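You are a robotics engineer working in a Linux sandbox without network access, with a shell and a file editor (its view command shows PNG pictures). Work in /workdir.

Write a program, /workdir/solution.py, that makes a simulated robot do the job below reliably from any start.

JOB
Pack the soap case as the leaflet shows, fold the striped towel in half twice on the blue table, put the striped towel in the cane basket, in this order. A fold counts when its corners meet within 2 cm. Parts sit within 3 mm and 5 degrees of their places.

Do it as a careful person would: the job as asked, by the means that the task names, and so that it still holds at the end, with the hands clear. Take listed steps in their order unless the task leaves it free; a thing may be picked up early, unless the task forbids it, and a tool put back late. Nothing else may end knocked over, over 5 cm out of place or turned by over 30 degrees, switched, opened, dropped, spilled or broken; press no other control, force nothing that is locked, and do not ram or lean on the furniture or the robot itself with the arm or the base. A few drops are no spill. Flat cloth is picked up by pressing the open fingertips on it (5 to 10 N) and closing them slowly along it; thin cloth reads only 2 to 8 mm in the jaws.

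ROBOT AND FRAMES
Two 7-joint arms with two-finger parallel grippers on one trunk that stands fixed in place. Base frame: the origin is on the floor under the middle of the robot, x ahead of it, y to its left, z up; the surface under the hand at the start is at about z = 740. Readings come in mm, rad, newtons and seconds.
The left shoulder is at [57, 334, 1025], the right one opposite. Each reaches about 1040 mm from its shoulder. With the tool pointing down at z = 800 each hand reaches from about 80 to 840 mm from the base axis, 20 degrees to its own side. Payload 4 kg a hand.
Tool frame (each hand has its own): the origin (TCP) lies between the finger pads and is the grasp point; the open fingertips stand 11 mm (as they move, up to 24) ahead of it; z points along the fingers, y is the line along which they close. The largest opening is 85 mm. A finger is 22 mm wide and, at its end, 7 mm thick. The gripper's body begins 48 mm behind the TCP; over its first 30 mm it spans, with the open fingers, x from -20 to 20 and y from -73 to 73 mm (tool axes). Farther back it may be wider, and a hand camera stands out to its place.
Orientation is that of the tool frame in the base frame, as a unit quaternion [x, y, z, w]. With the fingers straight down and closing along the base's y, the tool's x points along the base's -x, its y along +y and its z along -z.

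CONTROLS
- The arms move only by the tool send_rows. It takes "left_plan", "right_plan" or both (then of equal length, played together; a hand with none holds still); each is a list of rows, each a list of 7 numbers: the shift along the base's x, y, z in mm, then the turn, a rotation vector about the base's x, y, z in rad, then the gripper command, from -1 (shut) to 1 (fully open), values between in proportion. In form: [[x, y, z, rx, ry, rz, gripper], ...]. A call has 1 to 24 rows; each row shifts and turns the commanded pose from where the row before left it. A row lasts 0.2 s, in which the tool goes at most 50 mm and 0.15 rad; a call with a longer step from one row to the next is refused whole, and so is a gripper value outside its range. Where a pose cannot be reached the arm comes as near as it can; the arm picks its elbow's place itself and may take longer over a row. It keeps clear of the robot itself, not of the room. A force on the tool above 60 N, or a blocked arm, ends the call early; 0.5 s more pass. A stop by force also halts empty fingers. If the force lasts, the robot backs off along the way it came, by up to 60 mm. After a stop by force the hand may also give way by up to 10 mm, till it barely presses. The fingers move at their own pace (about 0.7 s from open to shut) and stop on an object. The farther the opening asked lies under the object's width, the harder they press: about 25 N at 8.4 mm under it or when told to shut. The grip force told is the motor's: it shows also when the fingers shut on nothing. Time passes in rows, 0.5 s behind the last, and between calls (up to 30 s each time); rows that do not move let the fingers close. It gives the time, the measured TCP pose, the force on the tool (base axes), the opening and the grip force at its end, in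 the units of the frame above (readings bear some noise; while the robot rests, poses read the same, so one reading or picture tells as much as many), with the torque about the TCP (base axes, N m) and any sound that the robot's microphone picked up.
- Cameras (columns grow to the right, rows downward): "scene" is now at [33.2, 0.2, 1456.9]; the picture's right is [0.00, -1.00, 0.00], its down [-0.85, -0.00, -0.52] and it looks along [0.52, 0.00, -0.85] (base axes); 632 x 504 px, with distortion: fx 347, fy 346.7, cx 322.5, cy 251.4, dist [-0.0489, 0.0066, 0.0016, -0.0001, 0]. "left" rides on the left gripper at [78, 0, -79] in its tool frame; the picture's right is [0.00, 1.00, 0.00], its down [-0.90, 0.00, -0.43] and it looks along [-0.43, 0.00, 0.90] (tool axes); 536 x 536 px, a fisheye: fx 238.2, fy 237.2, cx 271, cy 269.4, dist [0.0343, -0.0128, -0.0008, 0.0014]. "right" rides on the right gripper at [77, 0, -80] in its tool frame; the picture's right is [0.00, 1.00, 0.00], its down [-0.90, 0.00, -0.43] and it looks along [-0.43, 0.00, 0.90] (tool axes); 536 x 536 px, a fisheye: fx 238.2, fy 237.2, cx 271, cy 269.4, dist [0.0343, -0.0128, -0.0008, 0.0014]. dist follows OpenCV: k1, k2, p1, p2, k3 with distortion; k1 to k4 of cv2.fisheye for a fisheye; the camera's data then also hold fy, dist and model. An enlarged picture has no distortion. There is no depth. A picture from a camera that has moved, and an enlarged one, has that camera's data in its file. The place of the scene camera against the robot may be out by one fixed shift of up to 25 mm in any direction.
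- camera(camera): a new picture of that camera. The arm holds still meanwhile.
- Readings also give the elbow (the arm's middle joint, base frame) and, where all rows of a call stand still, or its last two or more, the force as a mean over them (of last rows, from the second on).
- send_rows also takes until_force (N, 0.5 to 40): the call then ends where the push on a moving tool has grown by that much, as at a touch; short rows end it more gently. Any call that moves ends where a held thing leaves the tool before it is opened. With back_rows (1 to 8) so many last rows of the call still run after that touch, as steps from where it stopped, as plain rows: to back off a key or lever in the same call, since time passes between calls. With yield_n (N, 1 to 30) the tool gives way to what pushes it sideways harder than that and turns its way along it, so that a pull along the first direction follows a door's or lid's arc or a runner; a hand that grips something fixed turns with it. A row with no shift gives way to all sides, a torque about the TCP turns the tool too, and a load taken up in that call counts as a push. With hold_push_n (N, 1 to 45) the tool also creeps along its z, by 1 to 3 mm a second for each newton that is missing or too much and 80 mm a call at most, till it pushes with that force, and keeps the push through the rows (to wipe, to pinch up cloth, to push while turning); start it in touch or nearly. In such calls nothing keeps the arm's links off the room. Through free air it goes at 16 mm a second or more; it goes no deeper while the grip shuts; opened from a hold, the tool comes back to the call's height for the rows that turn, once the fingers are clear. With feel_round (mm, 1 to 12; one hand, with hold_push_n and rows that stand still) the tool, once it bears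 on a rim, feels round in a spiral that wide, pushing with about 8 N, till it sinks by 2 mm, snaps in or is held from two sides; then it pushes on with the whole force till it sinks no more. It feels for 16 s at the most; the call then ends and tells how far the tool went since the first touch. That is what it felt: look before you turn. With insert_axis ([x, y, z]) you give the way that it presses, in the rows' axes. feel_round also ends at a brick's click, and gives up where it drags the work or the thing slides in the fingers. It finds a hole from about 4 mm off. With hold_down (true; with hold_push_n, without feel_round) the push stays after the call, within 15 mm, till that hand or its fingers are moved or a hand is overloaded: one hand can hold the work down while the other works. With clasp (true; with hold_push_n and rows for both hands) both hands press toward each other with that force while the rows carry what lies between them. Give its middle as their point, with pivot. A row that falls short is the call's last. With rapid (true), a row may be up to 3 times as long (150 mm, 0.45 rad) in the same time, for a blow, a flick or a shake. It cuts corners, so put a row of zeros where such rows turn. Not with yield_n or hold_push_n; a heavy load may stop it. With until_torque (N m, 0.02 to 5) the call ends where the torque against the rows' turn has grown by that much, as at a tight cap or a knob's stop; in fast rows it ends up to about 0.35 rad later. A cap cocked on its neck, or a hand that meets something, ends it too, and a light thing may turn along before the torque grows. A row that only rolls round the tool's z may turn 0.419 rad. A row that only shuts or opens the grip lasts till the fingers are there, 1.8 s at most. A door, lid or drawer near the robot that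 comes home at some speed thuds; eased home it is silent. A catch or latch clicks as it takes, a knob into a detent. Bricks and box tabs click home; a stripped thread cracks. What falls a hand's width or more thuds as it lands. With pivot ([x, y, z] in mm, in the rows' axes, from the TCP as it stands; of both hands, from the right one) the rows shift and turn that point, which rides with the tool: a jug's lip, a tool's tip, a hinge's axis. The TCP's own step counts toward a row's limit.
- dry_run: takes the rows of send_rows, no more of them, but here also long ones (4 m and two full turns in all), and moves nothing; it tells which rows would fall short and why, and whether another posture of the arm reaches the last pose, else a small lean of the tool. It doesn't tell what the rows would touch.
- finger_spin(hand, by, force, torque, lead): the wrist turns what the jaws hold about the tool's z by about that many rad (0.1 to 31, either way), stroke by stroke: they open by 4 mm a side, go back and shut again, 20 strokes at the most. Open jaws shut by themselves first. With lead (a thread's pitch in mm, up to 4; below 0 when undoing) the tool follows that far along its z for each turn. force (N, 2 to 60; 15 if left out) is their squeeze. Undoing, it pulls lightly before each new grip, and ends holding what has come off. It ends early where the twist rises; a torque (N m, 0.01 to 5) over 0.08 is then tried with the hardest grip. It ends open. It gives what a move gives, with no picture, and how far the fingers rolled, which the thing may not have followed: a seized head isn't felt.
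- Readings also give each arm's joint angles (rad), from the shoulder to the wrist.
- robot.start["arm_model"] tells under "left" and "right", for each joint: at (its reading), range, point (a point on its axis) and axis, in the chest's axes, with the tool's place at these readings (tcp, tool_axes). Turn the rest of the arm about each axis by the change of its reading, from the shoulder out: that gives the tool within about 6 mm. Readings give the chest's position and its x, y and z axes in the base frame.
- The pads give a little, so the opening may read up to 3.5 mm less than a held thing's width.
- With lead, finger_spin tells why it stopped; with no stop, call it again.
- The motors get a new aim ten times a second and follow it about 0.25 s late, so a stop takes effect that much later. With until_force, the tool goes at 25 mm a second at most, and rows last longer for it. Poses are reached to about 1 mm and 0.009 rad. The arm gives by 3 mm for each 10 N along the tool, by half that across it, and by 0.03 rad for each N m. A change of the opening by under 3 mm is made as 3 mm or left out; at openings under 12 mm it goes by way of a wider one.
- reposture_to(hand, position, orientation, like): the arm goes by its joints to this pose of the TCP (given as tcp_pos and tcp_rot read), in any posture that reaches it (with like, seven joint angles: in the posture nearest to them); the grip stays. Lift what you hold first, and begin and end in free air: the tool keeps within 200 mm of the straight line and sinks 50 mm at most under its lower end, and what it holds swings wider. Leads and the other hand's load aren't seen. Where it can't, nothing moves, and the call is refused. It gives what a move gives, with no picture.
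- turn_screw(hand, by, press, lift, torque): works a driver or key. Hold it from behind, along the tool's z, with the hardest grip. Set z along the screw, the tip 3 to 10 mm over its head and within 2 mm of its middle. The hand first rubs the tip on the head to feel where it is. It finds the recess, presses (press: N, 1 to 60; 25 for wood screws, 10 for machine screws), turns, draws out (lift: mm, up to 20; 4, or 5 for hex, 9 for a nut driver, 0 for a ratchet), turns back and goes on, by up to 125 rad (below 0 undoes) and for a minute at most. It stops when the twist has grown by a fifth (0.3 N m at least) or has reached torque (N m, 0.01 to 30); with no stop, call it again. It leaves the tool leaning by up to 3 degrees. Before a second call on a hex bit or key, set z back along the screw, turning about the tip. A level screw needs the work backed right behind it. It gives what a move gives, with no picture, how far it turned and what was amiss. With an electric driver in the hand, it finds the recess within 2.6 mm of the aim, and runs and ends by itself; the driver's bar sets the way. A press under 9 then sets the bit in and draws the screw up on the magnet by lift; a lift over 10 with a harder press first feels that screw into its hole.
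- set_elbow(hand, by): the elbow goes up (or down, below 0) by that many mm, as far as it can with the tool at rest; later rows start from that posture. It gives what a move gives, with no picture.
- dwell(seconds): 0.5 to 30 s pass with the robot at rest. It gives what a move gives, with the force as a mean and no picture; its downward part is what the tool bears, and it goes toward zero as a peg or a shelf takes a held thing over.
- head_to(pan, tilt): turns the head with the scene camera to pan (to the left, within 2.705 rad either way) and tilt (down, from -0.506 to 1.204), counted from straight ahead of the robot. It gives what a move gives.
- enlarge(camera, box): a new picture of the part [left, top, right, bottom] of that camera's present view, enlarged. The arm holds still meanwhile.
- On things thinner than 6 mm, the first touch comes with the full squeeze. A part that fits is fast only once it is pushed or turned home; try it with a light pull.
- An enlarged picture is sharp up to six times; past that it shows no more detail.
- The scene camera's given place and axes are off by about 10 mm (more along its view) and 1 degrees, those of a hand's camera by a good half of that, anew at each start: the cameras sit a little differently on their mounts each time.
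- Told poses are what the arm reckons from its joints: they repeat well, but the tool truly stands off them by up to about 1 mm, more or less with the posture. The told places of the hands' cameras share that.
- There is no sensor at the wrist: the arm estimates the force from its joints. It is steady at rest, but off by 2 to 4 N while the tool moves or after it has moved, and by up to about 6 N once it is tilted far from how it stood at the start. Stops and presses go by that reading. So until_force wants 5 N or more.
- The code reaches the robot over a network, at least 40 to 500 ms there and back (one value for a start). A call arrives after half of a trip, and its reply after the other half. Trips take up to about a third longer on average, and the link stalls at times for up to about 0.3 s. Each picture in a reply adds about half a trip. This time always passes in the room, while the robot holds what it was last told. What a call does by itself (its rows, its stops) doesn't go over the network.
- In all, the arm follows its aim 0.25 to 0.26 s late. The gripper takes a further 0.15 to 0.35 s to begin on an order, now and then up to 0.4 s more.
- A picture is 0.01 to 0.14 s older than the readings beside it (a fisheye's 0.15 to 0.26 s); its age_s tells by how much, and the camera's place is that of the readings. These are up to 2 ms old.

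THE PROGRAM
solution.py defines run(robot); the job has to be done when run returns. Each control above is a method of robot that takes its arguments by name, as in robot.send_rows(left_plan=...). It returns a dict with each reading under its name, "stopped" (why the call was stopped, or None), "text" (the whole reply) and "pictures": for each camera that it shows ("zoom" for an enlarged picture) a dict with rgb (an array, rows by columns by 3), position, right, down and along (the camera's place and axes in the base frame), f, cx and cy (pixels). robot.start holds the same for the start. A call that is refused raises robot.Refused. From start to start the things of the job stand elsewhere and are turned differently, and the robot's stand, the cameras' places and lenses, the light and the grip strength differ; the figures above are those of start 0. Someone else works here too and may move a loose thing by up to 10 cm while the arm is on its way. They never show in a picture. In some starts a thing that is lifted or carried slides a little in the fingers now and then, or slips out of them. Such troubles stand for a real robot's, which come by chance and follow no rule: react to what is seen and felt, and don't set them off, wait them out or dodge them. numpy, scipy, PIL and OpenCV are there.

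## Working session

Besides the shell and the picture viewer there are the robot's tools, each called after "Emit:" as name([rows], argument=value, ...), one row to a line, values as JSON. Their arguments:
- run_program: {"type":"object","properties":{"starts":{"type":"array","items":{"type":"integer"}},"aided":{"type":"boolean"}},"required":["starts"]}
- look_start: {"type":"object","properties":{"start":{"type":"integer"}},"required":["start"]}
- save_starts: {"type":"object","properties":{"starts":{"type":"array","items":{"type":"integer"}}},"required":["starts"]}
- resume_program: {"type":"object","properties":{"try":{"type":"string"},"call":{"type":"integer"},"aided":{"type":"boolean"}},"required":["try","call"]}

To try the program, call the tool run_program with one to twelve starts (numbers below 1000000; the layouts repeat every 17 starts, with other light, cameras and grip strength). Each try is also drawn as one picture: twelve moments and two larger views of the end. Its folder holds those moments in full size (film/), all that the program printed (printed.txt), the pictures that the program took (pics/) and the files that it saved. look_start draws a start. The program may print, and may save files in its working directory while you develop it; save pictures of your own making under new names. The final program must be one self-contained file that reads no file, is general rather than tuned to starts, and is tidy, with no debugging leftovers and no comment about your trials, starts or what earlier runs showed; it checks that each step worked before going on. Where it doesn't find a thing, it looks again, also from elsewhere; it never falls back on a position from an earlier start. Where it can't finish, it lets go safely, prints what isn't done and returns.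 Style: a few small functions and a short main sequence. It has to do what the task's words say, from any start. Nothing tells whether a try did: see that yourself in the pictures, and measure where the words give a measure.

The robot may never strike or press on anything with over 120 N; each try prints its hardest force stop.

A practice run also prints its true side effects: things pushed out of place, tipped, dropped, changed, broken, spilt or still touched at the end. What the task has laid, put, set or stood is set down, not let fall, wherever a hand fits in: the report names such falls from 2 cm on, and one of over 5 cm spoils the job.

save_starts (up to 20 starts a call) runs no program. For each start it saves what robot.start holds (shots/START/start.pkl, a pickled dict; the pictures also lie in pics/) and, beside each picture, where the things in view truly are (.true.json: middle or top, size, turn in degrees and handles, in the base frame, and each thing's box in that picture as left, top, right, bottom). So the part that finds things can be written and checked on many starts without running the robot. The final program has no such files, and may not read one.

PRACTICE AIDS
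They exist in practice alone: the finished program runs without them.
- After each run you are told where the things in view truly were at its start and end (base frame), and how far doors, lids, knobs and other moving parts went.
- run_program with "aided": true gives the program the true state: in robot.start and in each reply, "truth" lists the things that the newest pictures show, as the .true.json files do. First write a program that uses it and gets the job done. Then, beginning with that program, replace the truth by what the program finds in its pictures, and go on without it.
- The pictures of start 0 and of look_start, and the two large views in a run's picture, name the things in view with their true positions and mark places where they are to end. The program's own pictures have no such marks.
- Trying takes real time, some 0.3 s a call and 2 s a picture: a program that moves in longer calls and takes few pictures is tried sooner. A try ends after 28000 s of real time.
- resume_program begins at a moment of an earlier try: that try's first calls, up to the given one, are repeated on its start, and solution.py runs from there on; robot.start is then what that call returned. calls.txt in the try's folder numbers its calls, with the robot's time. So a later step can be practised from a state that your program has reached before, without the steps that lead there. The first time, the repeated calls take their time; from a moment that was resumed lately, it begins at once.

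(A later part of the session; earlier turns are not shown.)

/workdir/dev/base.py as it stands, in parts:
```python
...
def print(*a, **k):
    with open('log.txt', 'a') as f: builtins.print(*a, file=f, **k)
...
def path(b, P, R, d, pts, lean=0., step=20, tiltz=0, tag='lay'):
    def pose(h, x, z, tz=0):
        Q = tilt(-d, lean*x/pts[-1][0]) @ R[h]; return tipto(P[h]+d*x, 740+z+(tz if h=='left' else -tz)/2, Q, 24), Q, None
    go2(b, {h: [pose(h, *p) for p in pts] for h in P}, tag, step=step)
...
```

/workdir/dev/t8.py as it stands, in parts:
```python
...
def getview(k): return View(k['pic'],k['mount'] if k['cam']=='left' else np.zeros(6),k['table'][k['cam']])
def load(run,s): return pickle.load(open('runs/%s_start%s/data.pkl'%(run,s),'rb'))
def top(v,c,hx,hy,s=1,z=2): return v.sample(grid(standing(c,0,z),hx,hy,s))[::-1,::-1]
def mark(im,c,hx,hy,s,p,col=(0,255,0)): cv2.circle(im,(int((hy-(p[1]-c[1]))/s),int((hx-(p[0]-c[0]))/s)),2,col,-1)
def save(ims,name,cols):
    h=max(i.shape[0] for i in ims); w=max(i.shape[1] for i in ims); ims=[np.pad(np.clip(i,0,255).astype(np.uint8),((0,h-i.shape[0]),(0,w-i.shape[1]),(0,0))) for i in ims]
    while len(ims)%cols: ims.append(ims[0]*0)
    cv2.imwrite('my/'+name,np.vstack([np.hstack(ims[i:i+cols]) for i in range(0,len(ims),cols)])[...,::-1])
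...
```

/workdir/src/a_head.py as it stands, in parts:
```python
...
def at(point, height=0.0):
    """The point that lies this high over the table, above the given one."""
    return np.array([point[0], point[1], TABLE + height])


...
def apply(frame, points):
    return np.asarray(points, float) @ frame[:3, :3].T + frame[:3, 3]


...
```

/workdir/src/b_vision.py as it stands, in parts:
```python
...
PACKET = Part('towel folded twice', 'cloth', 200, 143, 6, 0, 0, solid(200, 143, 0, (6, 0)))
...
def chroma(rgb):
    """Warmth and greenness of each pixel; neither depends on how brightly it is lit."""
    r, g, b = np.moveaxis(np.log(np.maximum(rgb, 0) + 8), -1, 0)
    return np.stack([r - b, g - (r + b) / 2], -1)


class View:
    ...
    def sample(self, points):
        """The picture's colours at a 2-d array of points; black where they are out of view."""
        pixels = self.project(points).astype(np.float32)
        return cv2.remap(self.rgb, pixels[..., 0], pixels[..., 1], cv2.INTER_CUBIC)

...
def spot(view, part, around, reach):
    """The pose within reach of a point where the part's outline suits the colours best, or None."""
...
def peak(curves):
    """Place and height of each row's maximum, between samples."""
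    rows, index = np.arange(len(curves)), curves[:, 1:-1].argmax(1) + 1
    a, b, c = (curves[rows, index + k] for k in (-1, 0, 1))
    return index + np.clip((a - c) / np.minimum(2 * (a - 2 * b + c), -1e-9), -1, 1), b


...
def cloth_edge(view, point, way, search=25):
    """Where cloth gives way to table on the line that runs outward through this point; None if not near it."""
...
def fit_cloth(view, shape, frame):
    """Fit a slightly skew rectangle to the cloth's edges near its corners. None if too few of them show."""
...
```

View /workdir/my/a1.png

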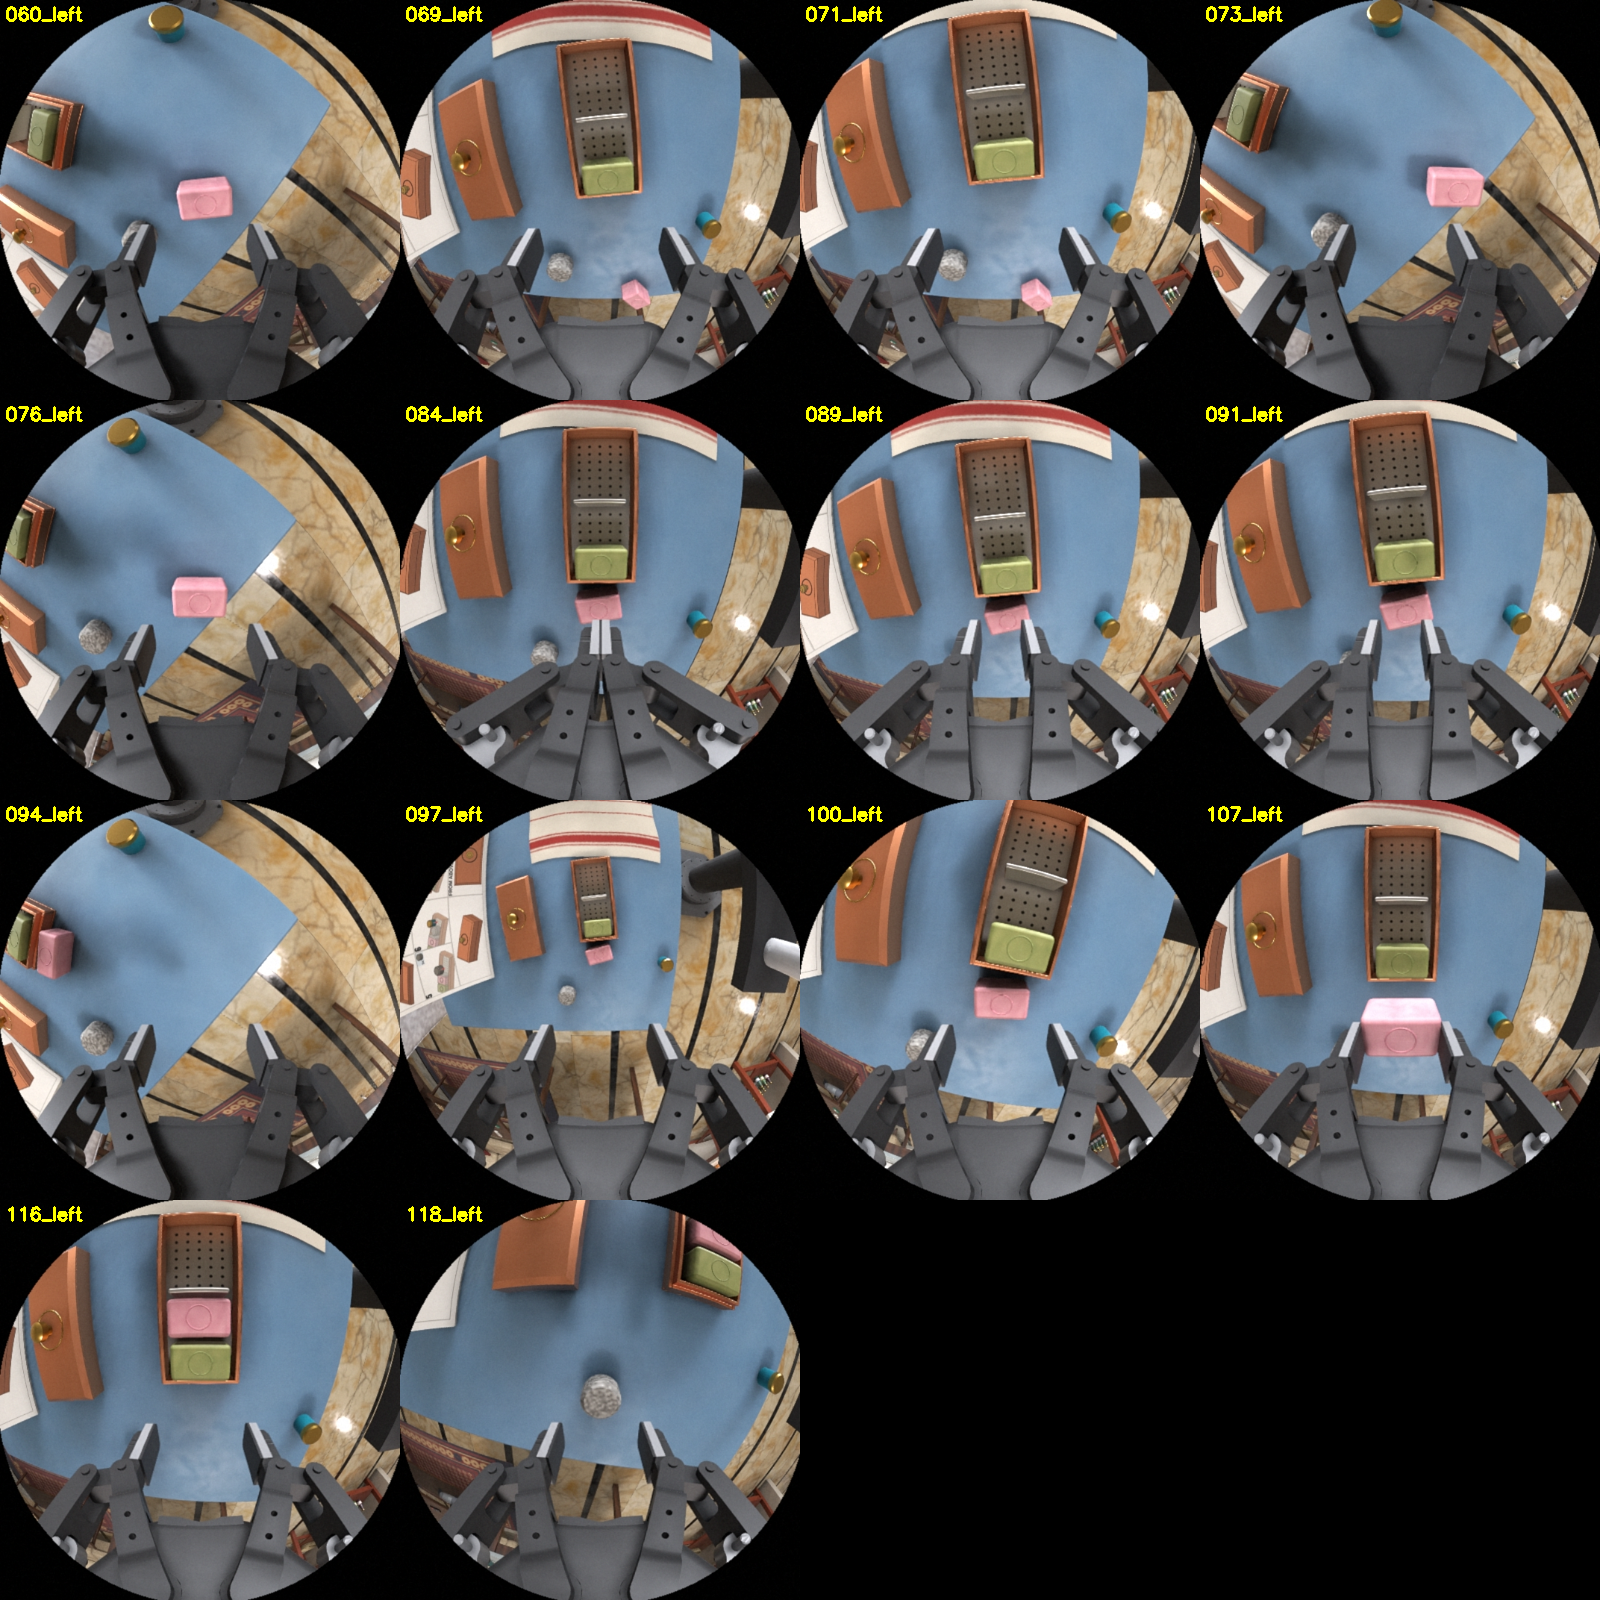

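```bash
cd /workdir && cat dev/tw2.py dev/m14.py dev/v.py; cat dev/bl.sh; ls runs | sed 's/_start.*//' | uniq -c | tail -28 | tr '\n' ' '
```

```text
T = {}
def truth(rig, name='striped towel'):
    rig.robot.camera(camera='scene'); return TRUE.get(name)
def spread(c): return round(max(np.linalg.norm(p-q) for p in c for q in c))
def rel(rig, tag, yaw=0):
    if not TRUE: return
    t = truth(rig); c = np.array(t['own_corners'], float); m = c.mean(0); d = turn(Z*yaw)@X; e = np.cross(Z, d)
    log('  %d' % rig.state['time'], tag, ' '.join('%s(%d,%d,%d)' % (n, round((p-m)@d), round((p-m)@e), p[2]-741) for n, p in zip(('NL','NR','FR','FL'), c)), 'top', int(t['top_z']-741), 'S', spread(c))
def seen(rig, shape, frame, cloth):
    s = '%s %.2f' % (shape.name[-5:], spot.score)
    if cloth: s += ' size %s n%d' % (cloth.size.round(), len(cloth.edges))
    if TRUE and shape is BASKET: s += ' err %s' % (frame[:2, 3]-TRUE['hamam basket']['top'][:2]).round()
    if cloth and (abs(cloth.size-(shape.length, shape.width)).max() > 5 or len(cloth.edges) < 13) or spot.score < .9: log('  seen', s)
def aimed(rig, k, P):
    if not TRUE: return
    c = np.array(TRUE['striped towel']['own_corners'], float); nl, nr, fr, fl = c; ey = flat(c[0]+c[3]-c[1]-c[2]) if k < 3 else Y; ex = np.cross(ey, Z); M = c.mean(0)
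    W = {1: {LEFT: (fl+nl)/2-ey*16, RIGHT: (fr+nr)/2+ey*4}, 2: {LEFT: ex*(((nl+nr)/2)@ex-10)+ey*(((fr+fl)/2)@ey+2), RIGHT: M+ex*127-ey*6}, 3: {RIGHT: np.array([c[:, 0].max()-4, M[1], 0])}}[k]
    log('   aim err', *[np.round([(P[h]-W[h])@ex, (P[h]-W[h])@ey], 1) for h in P])
def state(rig, tag):
    if not TRUE: return
    c = np.array(truth(rig)['own_corners'], float); nl, nr, fr, fl = c
    log('  %s L(z%d,y%d) R(z%d,y%d) F(z%d,y%d) o%.1f %.1f' % (tag, nl[2]-fl[2], nl[1]-fl[1], nr[2]-fr[2], nr[1]-fr[1], fr[2]-fl[2], fr[1]-fl[1], rig.opening(LEFT), rig.opening(RIGHT)))
def S(rig, along, tag, basket=None, edge=None):
    if not TRUE: return
    t = truth(rig); c = np.array(t['own_corners'], float); d = (c - c.mean(0)) @ along; e = (c - c.mean(0)) @ np.cross(Z, along)
    s = '%s %d' % (tag, spread(c))
    if tag in ('f2', 'END'): s += '(%d,%d,%d/%d,%d,%d)' % (*np.round(d[1:] - d[0]), *np.round(e[1:] - e[0]))
    if edge: s += ' x%d z%d' % (c[:, 0].mean() - edge, c[:, 2].mean() - 740)
    if basket is not None: s += ' x%d z%d' % ((c.mean(0) - basket[:3, 3]) @ along, t['centre'][2] - 745)
    if tag in ('shut', 'hang', 'dn'): s += ' o%.1f F%d' % (rig.opening(RIGHT), rig.state['right_grip_force'])
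    T.setdefault('L', []).append(s)
    if tag == 'END': log('RES', T.get('v', ''), '|'.join(T.pop('L')))
def shot(rig, tag): rig.look(RIGHT); KEPT[-1]['tag'] = tag
def main(robot):
    rig = Rig(robot); V = START//17 % 12; v = variant(V); globals().update(v); T['v'] = V
    rig.ready(RIGHT, (420, -380, 1040)); rig.ready(LEFT, (520, 340, 1040))
    calibrate(rig, {}); edge = table_edge(rig)
    try: stow_towel(rig, fold_towel(rig, edge), edge)
    finally: 'L' in T and log('RES', V, '|'.join(T['L']))
def run(robot): dev_run(robot, main)
def variant(V): return dict(PITCH=(.65,.95)[V%2], MISS={0:(48,RIGHT),1:(48,RIGHT),2:(48,RIGHT),3:(48,LEFT),4:(50,RIGHT),5:(50,LEFT)}.get(V), LAY=V in (6,7,8))
#!/bin/bash
for d in $(ls -d /workdir/runs/$1_start* | sort -t t -k3 -V); do echo "${d##*start} $(grep -h "RES\|dev_run\|WHY\|stop\|TROUBLE\|overhang\|again\|unmoved\|STOPPED$2" $d/log.txt | tr '\n' ' ' | tr -s ' '| cut -c1-520)"; done
      3 043       3 044       2 045      12 046       4 047      12 048      12 049      12 050      12 051      12 052       1 053       1 054       1 055      12 056      12 057      12 058      12 059      12 060      12 061      12 062      12 063       1 064       4 065      12 066      12 067      12 068      12 069      12 070 
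```

```bash
cd /workdir && cat > dev/t33.py <<'E'
exec(open('dev/t8.py').read())
log=lambda *a:None
import os
if not os.path.exists('my/packets.pkl'):
  D=[]
  for r in '048 049 050 052 056 057 058 059 060 062 063 066 067'.split():
    for d in sorted(glob.glob('runs/%s_start*'%r)):
        s=d.split('start')[-1]
        try: K=load(r,s)
        except Exception: continue
        for k in K:
            t=k['truth'].get('striped towel')
            if t and k['cam']=='left' and 'find_cloth' in k['tag']:
                c=np.array(t['own_corners'],float)
                if max(np.linalg.norm(p-q) for p in c for q in c)<60: D.append((r,s,k)); break
  pickle.dump(D,open('my/packets.pkl','wb'))
D=pickle.load(open('my/packets.pkl','rb'))
print(len(D))
for r,s,k in D:
    c=np.array(k['truth']['striped towel']['own_corners'],float); S=max(np.linalg.norm(p-q) for p in c for q in c)
    if S>16: print(r,s,round(S),(c[1:]-c[0])[:,:2].T.astype(int).tolist())
E
python3 dev/t33.py
```

```text
147
048 2671 30 [[-3, -9, -2], [30, 29, 7]]
048 2745 47 [[25, 5, 10], [40, 25, 19]]
048 2799 23 [[11, 0, 3], [20, 13, 8]]
048 2836 57 [[30, 9, 14], [48, 23, 23]]
049 2918 25 [[17, 6, 3], [13, 5, -8]]
049 2941 21 [[3, 3, 8], [-8, 3, -14]]
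050 3061 18 [[14, 3, 2], [6, -4, -8]]
050 3064 43 [[-39, -12, -2], [-17, -23, -13]]
050 3067 18 [[-1, -3, 0], [-17, -14, -13]]
050 3070 35 [[24, 9, 6], [25, 16, 3]]
052 3504 31 [[20, 7, 6], [23, 13, 2]]
052 3613 17 [[3, 7, 1], [4, 15, -1]]
060 4494 17 [[-1, -3, 2], [-17, -12, -10]]
063 4985 27 [[5, -14, -9], [3, -15, -20]]
067 5522 44 [[-18, -16, -7], [26, 41, 6]]
067 5560 26 [[15, 1, 3], [16, 4, -7]]
067 5631 17 [[0, -1, -1], [-16, -9, -15]]
```

```bash
cd /workdir && cat > dev/t34.py <<'E'
exec(open('dev/t8.py').read())
log=lambda *a:None
D=pickle.load(open('my/packets.pkl','rb'))
def band(view, cloth, y):
    xs=np.arange(15,95,.5)-cloth.size[0]/2
    pts=apply(cloth.frame, np.stack(np.broadcast_arrays(xs[None], y+np.arange(-4,5,2)[:,None], 6),-1))
    red=-chroma(view.sample(pts))[...,1].mean(0,keepdims=True)
    i,h=peak(gaussian_filter1d(red,14,axis=1))
    return xs[0]+i[0]/2, h[0]-np.median(red)
R=[]
for r,s,k in D:
    v=getview(k); c=np.array(k['truth']['striped towel']['own_corners'],float)
    f=spot(v,PACKET,at(v.frame[:3,3]),220)
    cl=f is not None and fit_cloth(v,PACKET,f)
    if not cl: print(r,s,'none'); continue
    S=max(np.linalg.norm(p-q) for p in c for q in c)
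    L=apply(np.linalg.inv(cl.frame),c); w=cl.size[1]/2
    b,h=band(v,cl,w-28)
    ends=[cloth_edge(v,apply(cl.frame,(-cl.size[0]/2,w-y,3)),-cl.frame[:3,0]) for y in (12,20,28)]
    ends=[apply(np.linalg.inv(cl.frame),e)[0] if e is not None else 0 for e in ends]
    R.append((S,L[1,0]-L[:,0].min(),b-L[1,0],min(ends)-L[:,0].min(),b-min(ends),h,L[:,1].max()-L[1,1],int(r),int(s)))
R=np.array(R); np.set_printoptions(suppress=True,precision=1,linewidth=150)
print(np.percentile(R[:,:7],(0,5,50,95,100),axis=0))
print(R[np.argsort(-R[:,4])][:20])
print(R[R[:,0]>19])
E
python3 dev/t34.py
```

```text
050 3064 none
[[ 5.1  0.  43.2 -5.8 45.8  0.3  0. ]
 [ 8.3  0.  45.3 -2.4 47.6  0.3  0. ]
 [12.1  1.7 46.5 -0.5 48.7  0.3  9. ]
 [25.8 13.  47.6  1.3 58.4  0.3 14. ]
 [56.6 29.2 49.1  8.3 64.9  0.4 17. ]]
[[  47.2   23.9   43.2    2.2   64.9    0.3    0.    48.  2745. ]
 [  56.6   29.2   43.9    8.3   64.8    0.3    0.    48.  2836. ]
 [  30.5   19.8   44.9    1.3   63.4    0.3    0.    52.  3504. ]
 [  26.9   16.5   45.6   -0.3   62.4    0.3    0.    63.  4985. ]
 [  34.8   22.3   44.5    5.7   61.1    0.3    0.    50.  3070. ]
 [  26.    14.9   46.7    1.    60.6    0.3    0.    67.  5560. ]
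 [  25.3   16.8   45.4    1.8   60.4    0.3    0.    49.  2918. ]
 [  18.5   13.6   45.8    0.3   59.     0.3    0.    50.  3061. ]
 [  23.2   11.4   45.6    0.5   56.5    0.3    0.    48.  2799. ]
 [  20.8    3.    43.8   -5.8   52.6    0.3   11.    49.  2941. ]
 [   6.7    3.    46.9   -2.5   52.4    0.3    4.    48.  2781. ]
 [  30.4    6.1   45.3   -0.9   52.2    0.3    0.    48.  2671. ]
 [  13.     4.1   45.4   -1.9   51.4    0.3   12.    63.  5065. ]
 [  11.2    3.1   46.1   -1.9   51.1    0.3   10.    56.  3817. ]
 [  10.3    3.1   46.5   -1.4   51.     0.3    9.    49.  2858. ]
 [   9.5    2.9   46.5   -1.5   50.9    0.3    8.    63.  4965. ]
 [  11.4    4.2   46.9    0.4   50.7    0.3    7.9   62.  4879. ]
 [  14.1    2.2   46.8   -1.6   50.6    0.3   13.    59.  4416. ]
 [  11.1    3.1   47.3   -0.2   50.5    0.3    4.9   52.  3577. ]
 [   8.6    2.4   46.3   -1.8   50.5    0.3    7.    62.  4793. ]]
[[  30.4    6.1   45.3   -0.9   52.2    0.3    0.    48.  2671. ]
 [  47.2   23.9   43.2    2.2   64.9    0.3    0.    48.  2745. ]
 [  23.2   11.4   45.6    0.5   56.5    0.3    0.    48.  2799. ]
 [  56.6   29.2   43.9    8.3   64.8    0.3    0.    48.  2836. ]
 [  25.3   16.8   45.4    1.8   60.4    0.3    0.    49.  2918. ]
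 [  20.8    3.    43.8   -5.8   52.6    0.3   11.    49.  2941. ]
 [  34.8   22.3   44.5    5.7   61.1    0.3    0.    50.  3070. ]
 [  30.5   19.8   44.9    1.3   63.4    0.3    0.    52.  3504. ]
 [  26.9   16.5   45.6   -0.3   62.4    0.3    0.    63.  4985. ]
 [  44.     0.    45.4   -0.3   45.8    0.3   14.9   67.  5522. ]
 [  26.    14.9   46.7    1.    60.6    0.3    0.    67.  5560. ]]
```

```bash
cd /workdir && d=$(ls -d runs/041_* | head -1); grep -n "def tuck" -A32 $d/solution.py | cut -c1-200; grep -n "^def pinch" -A28 $d/solution.py | cut -c1-200 | tail -32; for d in runs/041_*; do tail -12 $d/log.txt | cut -c1-200; done
```

```text
944:def tuck(rig, P, by, o=44, F=6):
945-    g = {LEFT: fingertips(P, 0, down(np.pi/2))}; pinch(rig, g, o, F); rel(rig, 'took'); t = rig.tool(LEFT)
946-    rig.move({LEFT: [raised(t, 12), pose(by+Z*12)@t, pose(by+Z*9)@t]}, step=5); rel(rig, 'shifted'); rig.jaws(o+6, LEFT, rows=4); rig.rise(LEFT); return rel(rig, 'free')
947-def brush(rig, P, by, dz):
948-    rig.asked[LEFT] = 14; g = fingertips(P, 0, down(np.pi/2)); rig.go(LEFT, raised(g, 75), raised(g, 14)); press(rig, {LEFT: [rig.row(LEFT)]*9}, 6); t = rig.tool(LEFT)
949-    rig.move({LEFT: [raised(t, 8)]}, settle=3); rig.move({LEFT: [raised(t, dz+2)]}, settle=3); rig.play({LEFT: [rig.row(LEFT, Z*(t[2, 3]+dz-rig.tool(LEFT)[2, 3]))]+[rig.row(LEFT)]*3})
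950-    z1 = rig.tool(LEFT)[2, 3]; rig.play({LEFT: [rig.row(LEFT, by/6)]*6+[rig.row(LEFT)]*2}); log('   brush z', t[2, 3]-764, z1-t[2, 3], rig.tool(LEFT)[2, 3]-t[2, 3]); rig.rise(LEFT); return rel(rig
951-def ends(rig, c, o, F, side, inset=8):
952-    rig.go(LEFT, pose((480, 300, 950), down(1.6)), settle=0)
953-    P = c.mean(0)-X*(inset+o/2)-Y*side; grips = {RIGHT: raised(fingertips(P, 0, down(-np.pi/2)), 4)}
954-    pinch(rig, grips, o, F, -X); rel(rig, 'grasp'); rig.look(RIGHT)
955-    grips = {RIGHT: rig.tool(RIGHT)}; start = crease(apply(grips[RIGHT], Z*24), 0); p = start[:3, 3]; L = 200-o-inset+10
956-    C, a = basket(rig); d = turn(Z*a)@X
957-    carry(rig, grips, start, [crease(p-X*x, 0, z) for x, z in [(0,20),(15,60),(.3*L,.75*L),(.6*L,L+20),(.6*L,L+80)]]); 
958-    if rel(rig, 'hang3')[:, 2].min() < 790: return
959-    Q = C+np.cross(Z, d)*(69-side)
960-    carry(rig, grips, start, [crease(Q-d*115, a, L+70)], step=25, settle=3)
961-    carry(rig, grips, start, [crease(Q-d*x, a, z) for x, z in [(115, L+30), (85, L-5), (50, L-35), (-25, 30), (-40, 14)]]); rel(rig, 'laid', a); rig.look(RIGHT)
962-    press(rig, {RIGHT: [rig.row(RIGHT)]*5}, F); rows = []; last = 8
963-    for w in np.linspace(16, o, 9):
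964-        rig.asked[RIGHT] = w; rows.append(rig.row(RIGHT, d*(w-last)/2)); last = w
965-    press(rig, {RIGHT: rows+[rig.row(RIGHT)]*2}, F); rig.rise(RIGHT); rel(rig, 'END', a); shot(rig, RIGHT, C)
966-def main(robot):
967-    rig = home(robot); V = START//17 % 12; log('V', V); edge = truth(rig, 'blue table')['top'][0]-340
968-    c = short2(rig, *short1(rig, edge)); rig.go(RIGHT, pose((480, -330, 950), down(-1.6)), settle=0); shot(rig, LEFT, c.mean(0)-X*90-Y*40)
969-    if V < 4: c = tuck(rig, c[0]-X*35+Y*1, -Y*[10, 16][V % 2])
970-    elif V < 8: c = tuck(rig, c[0]-X*35-Y*[20, 55][V//2 % 2], -Y*[10, 16][V % 2], F=5)
971-    else: c = brush(rig, c[0]-X*30-Y*35, -Y*14, [.3, .8, 1.3, 1.8][V-8])
972-    shot(rig, LEFT, c.mean(0)-X*90-Y*40)
973-    ends(rig, c, [68, 58][V % 2], [11, 14][V//2 % 2], [50, 35, 65][V % 3])
974-def run(robot): dev_run(robot, main)
811:def pinch(rig, grips, opening, force=7, creep=np.zeros(3)):
812-    """Press the open fingers on the cloth and close them slowly. With creep, the hand follows one finger."""
813-    rig.asked.update({hand: opening for hand in grips})
814-    rig.move({hand: [raised(grip, CLEAR), raised(grip, 10)] for hand, grip in grips.items()})
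815-    press(rig, {hand: [rig.row(hand)] * 8 for hand in grips}, force)
816-    plans = {hand: [] for hand in grips}
817-    for narrower in [*np.linspace(opening, 15, round(opening / 6 - 1.5))[1:], 0, 0, 0, 0]:
818-        for hand in grips:
819-            shift = creep * (max(rig.asked[hand], 4) - max(narrower, 4)) / 2
820-            rig.asked[hand] = narrower
821-            plans[hand].append(rig.row(hand, shift))
822-    press(rig, plans, force)
823-    for _ in range(3):
824-        if min(rig.state[hand + '_grip_force'] for hand in grips) > 14:
825-            break
826-        rig.play({hand: [rig.row(hand, Z)] + [rig.row(hand)] * 4 for hand in grips})
827-    log('   pinch', *[(rig.opening(h), rig.state[h + '_grip_force']) for h in grips])  # dev
828-
829-
830-def crease(point, yaw, height=0.0, tilt=0.0):
831-    """The frame of a held crease: y runs along it, x is the way it is laid; tilt makes the fingertips trail."""
832-    return pose(at(point, height), turn(Z * yaw) @ lean(-X, tilt))
833-
834-
835-def carry(rig, grips, start, frames, **options):
836-    """Take the hands, which hold the cloth at grips, along with a frame that goes from start through frames."""
837-    rig.move({hand: [frame @ np.linalg.inv(start) @ grip for frame in frames] for hand, grip in grips.items()},
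838-             **{'step': 20, **options})
839-
   pinch (2.4, 25.9) (4.8, 3.0)
   hang2 NL(12,10,21) NR(-10,-4,26) FR(-9,-4,20) FL(7,-4,20) at 557,0 top 222 S 27
   fold2 NL(10,10,2) NR(-17,-2,0) FR(1,-4,0) FL(6,-2,1) at 643,0 top 21 S 30
   pinch (2.0, 25.7)
   took NL(-15,13,-1) NR(-7,-4,0) FR(10,-5,0) FL(11,-3,2) at 637,0 top 24 S 31
   shifted NL(-18,6,0) NR(-7,-2,0) FR(10,-4,0) FL(15,0,2) at 640,-3 top 25 S 34
   free NL(5,14,0) NR(-15,-4,0) FR(2,-6,0) FL(8,-4,1) at 648,-1 top 21 S 27
   pinch (5.2, 15.3)
   grasp NL(10,12,13) NR(-6,-7,0) FR(0,-4,0) FL(-2,-1,6) at 598,-4 top 39 S 28
   hang3 NL(7,16,214) NR(-4,-12,196) FR(-2,-4,198) FL(-1,0,208) at 508,-4 top 246 S 35
   laid NL(8,15,24) NR(-3,-11,6) FR(-2,-3,8) FL(-2,0,17) at 659,-351 top 54 S 34
   END NL(21,13,5) NR(-15,-7,5) FR(-3,-5,5) FL(-4,-1,6) at 682,-351 top 42 S 41
   pinch (2.4, 23.7) (2.4, 22.6)
   fold1 NL(-2,208,1) NR(-5,-194,1) FR(3,-206,0) FL(4,193,0) at 485,20 top 17 S 414
   pinch (2.4, 23.8) (3.6, 24.1)
   hang2 NL(9,4,21) NR(-6,8,40) FR(-5,-4,24) FL(2,-8,23) at 564,71 top 223 S 25
   fold2 NL(15,5,2) NR(-20,2,0) FR(0,-3,0) FL(5,-4,1) at 645,66 top 22 S 35
   pinch (2.4, 21.5)
   took NL(-9,8,0) NR(-10,2,-1) FR(6,-4,0) FL(13,-5,1) at 649,63 top 22 S 26
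   shifted NL(-14,1,3) NR(-9,5,0) FR(8,-1,0) FL(15,-5,0) at 652,59 top 23 S 30
   free NL(-5,3,3) NR(-12,4,0) FR(5,-2,0) FL(13,-6,1) at 655,59 top 23 S 27
   pinch (12.4, 22.2)
   grasp NL(-9,4,5) NR(-7,-2,1) FR(2,2,0) FL(15,-2,1) at 608,59 top 32 S 25
   hang3 NL(-73,4,214) NR(42,0,0) FR(54,-1,0) FL(-22,-4,37) at 582,57 top 243 S 249
   pinch (2.1, 37.6) (3.9, 7.5)
   hang2 NL(6,14,21) NR(-7,-4,26) FR(-1,-6,19) FL(1,-2,21) at 563,-3 top 222 S 23
   fold2 NL(7,15,0) NR(-14,-5,0) FR(4,-9,0) FL(2,0,0) at 647,-6 top 21 S 29
   pinch (4.8, 4.6)
   took NL(-8,20,0) NR(-8,-10,0) FR(11,-10,0) FL(4,0,0) at 634,-7 top 24 S 36
   shifted NL(4,16,4) NR(-10,-10,1) FR(6,-8,0) FL(0,2,0) at 632,-18 top 30 S 29
   free NL(2,19,0) NR(-12,-6,0) FR(4,-13,0) FL(4,0,0) at 658,-19 top 19 S 32
   pinch (7.5, 31.5)
   grasp NL(3,24,13) NR(-8,-15,10) FR(1,-10,4) FL(4,0,10) at 601,-26 top 40 S 41
   hang3 NL(7,23,219) NR(-7,-15,210) FR(-2,-10,201) FL(2,1,205) at 512,-26 top 247 S 41
   laid NL(6,23,31) NR(-5,-14,20) FR(-1,-10,12) FL(1,1,15) at 692,-412 top 64 S 40
   END NL(11,21,5) NR(-16,-7,5) FR(0,-13,5) FL(5,-1,5) at 736,-439 top 38 S 39
   pinch (2.9, 3.8) (2.9, 4.2)
   fold1 NL(0,207,1) NR(-5,-194,1) FR(2,-207,0) FL(3,194,0) at 433,-47 top 16 S 415
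   pinch (2.1, 38.8) (4.0, 5.7)
   hang2 NL(6,14,21) NR(-4,-6,26) FR(-2,-6,19) FL(2,-2,21) at 564,0 top 223 S 22
   fold2 NL(11,12,0) NR(-16,-3,0) FR(3,-6,0) FL(2,-2,1) at 647,-2 top 20 S 31
   pinch (2.1, 39.7)
   took NL(-9,18,0) NR(-3,-9,0) FR(16,-10,0) FL(-5,2,0) at 641,-4 top 25 S 38
   shifted NL(-6,11,9) NR(-2,-3,0) FR(16,-8,0) FL(-8,1,0) at 645,-19 top 28 S 30
   free NL(6,15,1) NR(-8,-6,0) FR(10,-10,0) FL(-8,0,2) at 652,-15 top 20 S 25
   pinch (5.5, 4.3)
   grasp NL(16,-12,24) NR(-14,4,0) FR(1,1,9) FL(-3,6,16) at 625,-33 top 40 S 42
   hang3 NL(-34,-8,213) NR(32,8,1) FR(49,8,0) FL(-46,-8,194) at 576,-32 top 251 S 229
   pinch (2.0, 37.9) (2.6, 37.6)
   hang2 NL(6,10,21) NR(-10,-4,27) FR(0,-4,22) FL(4,-3,22) at 559,57 top 224 S 22
   fold2 NL(12,10,2) NR(-16,-2,0) FR(2,-6,0) FL(2,-2,2) at 646,55 top 21 S 31
   pinch (2.3, 37.6)
   took NL(-4,11,2) NR(-10,-3,-1) FR(6,-5,0) FL(8,-2,1) at 642,54 top 26 S 20
   shifted NL(-8,5,3) NR(-10,0,0) FR(8,-4,0) FL(10,-1,2) at 647,51 top 24 S 19
   free NL(2,7,2) NR(-13,-1,0) FR(5,-5,0) FL(6,-2,2) at 651,51 top 22 S 19
   pinch (10.6, 35.3)
   grasp NL(17,-7,2) NR(-18,10,1) FR(-2,-2,0) FL(4,-1,1) at 608,42 top 43 S 39
   hang3 NL(16,3,192) NR(-11,2,200) FR(-4,-4,187) FL(0,-2,184) at 512,46 top 241 S 28
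   laid NL(16,7,6) NR(-14,2,10) FR(-10,-8,5) FL(8,-1,5) at 622,-276 top 52 S 31
   END NL(27,9,5) NR(-24,-2,6) FR(-21,-4,5) FL(18,-3,5) at 625,-272 top 41 S 52
   pinch (2.4, 24.7) (4.8, 3.1)
   hang2 NL(7,12,21) NR(-10,-5,26) FR(-2,-4,21) FL(4,-2,21) at 560,0 top 224 S 25
   fold2 NL(12,10,3) NR(-18,-2,0) FR(2,-5,0) FL(4,-2,1) at 646,-1 top 21 S 32
   pinch (2.4, 24.9)
   took NL(-5,10,2) NR(-11,-2,-1) FR(7,-5,0) FL(10,-2,2) at 644,-1 top 25 S 21
   shifted NL(-8,0,4) NR(-11,1,0) FR(7,-2,0) FL(11,0,1) at 646,-6 top 25 S 22
   free NL(6,2,3) NR(-15,1,0) FR(3,-2,0) FL(7,0,1) at 651,-5 top 24 S 22
   pinch (6.8, 10.3)
   grasp NL(2,6,3) NR(-8,-6,0) FR(2,-2,0) FL(5,2,0) at 615,-11 top 38 S 16
   hang3 NL(-13,38,225) NR(36,-90,79) FR(-16,23,194) FL(-6,29,207) at 534,-42 top 252 S 200
   laid NL(25,37,19) NR(-85,-97,5) FR(28,29,5) FL(33,31,5) at 633,-382 top 54 S 174
   END NL(49,35,5) NR(-109,-98,5) FR(27,29,5) FL(32,34,7) at 659,-380 top 38 S 207
   pinch (2.4, 20.9) (2.4, 21.1)
   fold1 NL(-2,208,1) NR(-5,-194,1) FR(3,-207,0) FL(4,193,0) at 435,-126 top 17 S 415
   pinch (4.1, 2.3) (5.2, 2.6)
   hang2 NL(6,9,22) NR(-7,-3,28) FR(-2,-1,23) FL(2,-4,22) at 560,-80 top 224 S 19
   fold2 NL(12,8,2) NR(-17,-1,0) FR(1,-3,0) FL(5,-3,1) at 643,-81 top 21 S 30
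   pinch (6.9, 5.7)
   took NL(16,-7,20) NR(-6,5,0) FR(-4,1,13) FL(-6,0,18) at 637,-93 top 25 S 32
   shifted NL(14,-8,9) NR(-6,10,1) FR(-3,2,14) FL(-5,-4,16) at 636,-97 top 30 S 29
   free NL(23,-1,7) NR(-15,6,0) FR(-5,-1,9) FL(-2,-4,6) at 646,-91 top 24 S 39
   pinch (14.0, 16.7)
   grasp NL(17,-4,11) NR(2,2,3) FR(-10,2,16) FL(-8,0,22) at 606,-97 top 37 S 28
   hang3 NL(11,26,197) NR(5,-96,42) FR(-12,40,190) FL(-5,30,205) at 518,-135 top 237 S 206
   pinch (2.3, 29.1) (2.3, 28.7)
   fold1 NL(-3,208,1) NR(-5,-195,1) FR(3,-206,0) FL(5,193,0) at 435,-131 top 17 S 414
   pinch (2.0, 29.1) (4.3, 4.0)
   hang2 NL(10,10,21) NR(-9,-4,27) FR(-8,-4,21) FL(7,-3,21) at 556,-88 top 224 S 24
   fold2 NL(11,8,2) NR(-15,-2,0) FR(0,-4,0) FL(5,-4,1) at 643,-88 top 21 S 28
   pinch (2.3, 29.3)
   took NL(18,-4,0) NR(-9,6,0) FR(-6,0,10) FL(-3,0,13) at 637,-100 top 27 S 29
   shifted NL(6,-14,1) NR(-10,6,0) FR(-2,4,5) FL(6,4,7) at 640,-97 top 30 S 26
   free NL(13,-18,6) NR(-12,8,0) FR(-5,6,5) FL(3,6,6) at 642,-98 top 31 S 37
   pinch (9.2, 28.4)
   grasp NL(0,-16,1) NR(-2,6,0) FR(-2,6,13) FL(5,6,16) at 609,-105 top 42 S 27
   hang3 NL(-42,-24,210) NR(35,8,0) FR(43,18,5) FL(-37,-2,193) at 551,-101 top 254 S 226
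   pinch (3.1, 3.0) (2.5, 20.8)
   fold1 NL(-1,207,1) NR(-5,-194,1) FR(4,-207,0) FL(2,194,0) at 433,-48 top 16 S 415
   pinch (2.5, 20.6) (4.7, 3.5)
   hang2 NL(8,14,21) NR(-8,-5,25) FR(-2,-6,18) FL(2,-3,21) at 565,0 top 223 S 25
   fold2 NL(9,12,2) NR(-16,-4,0) FR(3,-6,0) FL(4,-2,2) at 648,-1 top 22 S 30
   brush z 5.5 0.7999999999999545 0.5
   brushed NL(10,12,2) NR(-16,-2,0) FR(2,-6,0) FL(4,-2,2) at 650,-15 top 22 S 30
   pinch (12.4, 18.6)
   grasp NL(14,5,0) NR(-10,6,0) FR(-4,-12,0) FL(0,1,1) at 628,-41 top 45 S 24
   hang3 NL(6,8,183) NR(-4,0,186) FR(-4,-8,179) FL(2,1,185) at 524,-24 top 235 S 19
   laid NL(11,6,7) NR(-15,7,5) FR(-1,-9,5) FL(5,-3,6) at 654,-344 top 43 S 26
   END NL(20,13,5) NR(-20,3,5) FR(-5,-17,5) FL(5,2,5) at 661,-342 top 42 S 42
   fold1 NL(0,207,1) NR(-6,-193,1) FR(2,-207,0) FL(4,193,0) at 434,-49 top 16 S 414
   pinch (2.1, 34.0) (2.8, 34.1)
   hang2 NL(9,2,17) NR(-3,10,42) FR(-5,-6,21) FL(-2,-6,22) at 564,0 top 223 S 29
   fold2 NL(19,0,1) NR(-23,7,1) FR(1,-4,0) FL(4,-3,1) at 647,-8 top 27 S 43
   brush z 3.7999999999999545 1.2000000000000455 1.3000000000000682
   brushed NL(18,-2,1) NR(-23,9,1) FR(0,-3,0) FL(4,-3,1) at 650,-22 top 26 S 42
   pinch (10.3, 32.0)
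   grasp NL(8,-5,2) NR(-8,14,1) FR(-1,-6,0) FL(0,-2,4) at 622,-33 top 35 S 25
   hang3 NL(-12,43,237) NR(12,-85,60) FR(12,-2,179) FL(-12,45,216) at 534,-68 top 252 S 220
   laid NL(76,20,35) NR(-161,-58,16) FR(2,20,5) FL(84,18,13) at 631,-395 top 68 S 256
    stop stopped in row 3 (right hand): the held thing left the tool; the comma
   END NL(105,23,5) NR(-179,-61,19) FR(-16,17,5) FL(91,21,5) at 649,-401 top 67 S 296
   pinch (2.4, 35.2) (2.4, 33.2)
   fold1 NL(-1,208,1) NR(-6,-194,1) FR(2,-206,0) FL(5,192,0) at 434,-47 top 16 S 414
   pinch (1.9, 34.3) (3.1, 35.0)
   hang2 NL(7,13,22) NR(-9,-4,26) FR(-1,-5,21) FL(2,-3,21) at 558,-3 top 224 S 24
   fold2 NL(11,11,1) NR(-17,-2,0) FR(1,-6,0) FL(6,-3,1) at 646,-8 top 21 S 31
   brush z 5.0 1.0 1.1000000000000227
   brushed NL(12,10,2) NR(-17,0,0) FR(0,-6,0) FL(6,-4,1) at 648,-19 top 21 S 31
   pinch (12.0, 34.8)
   grasp NL(6,11,0) NR(-9,-6,0) FR(-1,-5,0) FL(3,-1,1) at 596,-20 top 31 S 23
   hang3 NL(0,16,201) NR(-1,-12,188) FR(0,-6,192) FL(2,2,200) at 505,-23 top 229 S 31
   laid NL(0,13,13) NR(-3,-10,5) FR(1,-5,5) FL(2,1,11) at 587,-345 top 41 S 24
   END NL(24,10,5) NR(-22,-6,5) FR(-14,-2,5) FL(12,-2,5) at 609,-344 top 33 S 49
V 11
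   pinch (2.4, 20.7) (2.4, 20.3)
   fold1 NL(-1,207,8) NR(-6,-194,1) FR(2,-205,0) FL(4,192,0) at 434,-92 top 17 S 412
   pinch (3.6, 2.4) (4.4, 5.0)
   hang2 NL(7,10,19) NR(-8,-6,25) FR(-4,-3,20) FL(4,-2,20) at 559,-46 top 221 S 23
   fold2 NL(12,8,2) NR(-18,-2,0) FR(-1,-4,0) FL(6,-2,1) at 647,-45 top 22 S 32
   brush z 4.2000000000000455 2.3999999999999773 2.699999999999932
   brushed NL(12,7,2) NR(-18,-3,0) FR(-1,-3,0) FL(6,-2,1) at 647,-46 top 22 S 32
   pinch (12.0, 19.5)
   grasp NL(15,4,13) NR(-12,2,1) FR(-9,0,0) FL(6,-6,10) at 616,-53 top 37 S 30
   hang3 NL(-51,26,188) NR(33,34,1) FR(50,32,0) FL(-31,-92,61) at 569,-82 top 235 S 213
```

```bash
cd /workdir && cat > dev/t35.py <<'E'
exec(open('dev/t8.py').read())
D=pickle.load(open('my/packets.pkl','rb')); ims=[]
for r,s,k in D:
    if s in '2745 3504 4985 3070 5560 2918 3061 2799'.split():
        v=getview(k); c=np.array(k['truth']['striped towel']['own_corners'],float); m=c.mean(0)+[90,-60,0]
        im=np.ascontiguousarray(top(v,m,130,105,.55,5))
        for p,col in zip(c,((0,0,255),(0,255,0),(255,255,0),(255,0,255))): mark(im,m,130,105,.55,p,col)
        cv2.putText(im,s,(5,20),0,.6,(255,255,0),2); ims.append(im)
save(ims,'a1.png',4)
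E
python3 dev/t35.py
```

```text
(no output)
```

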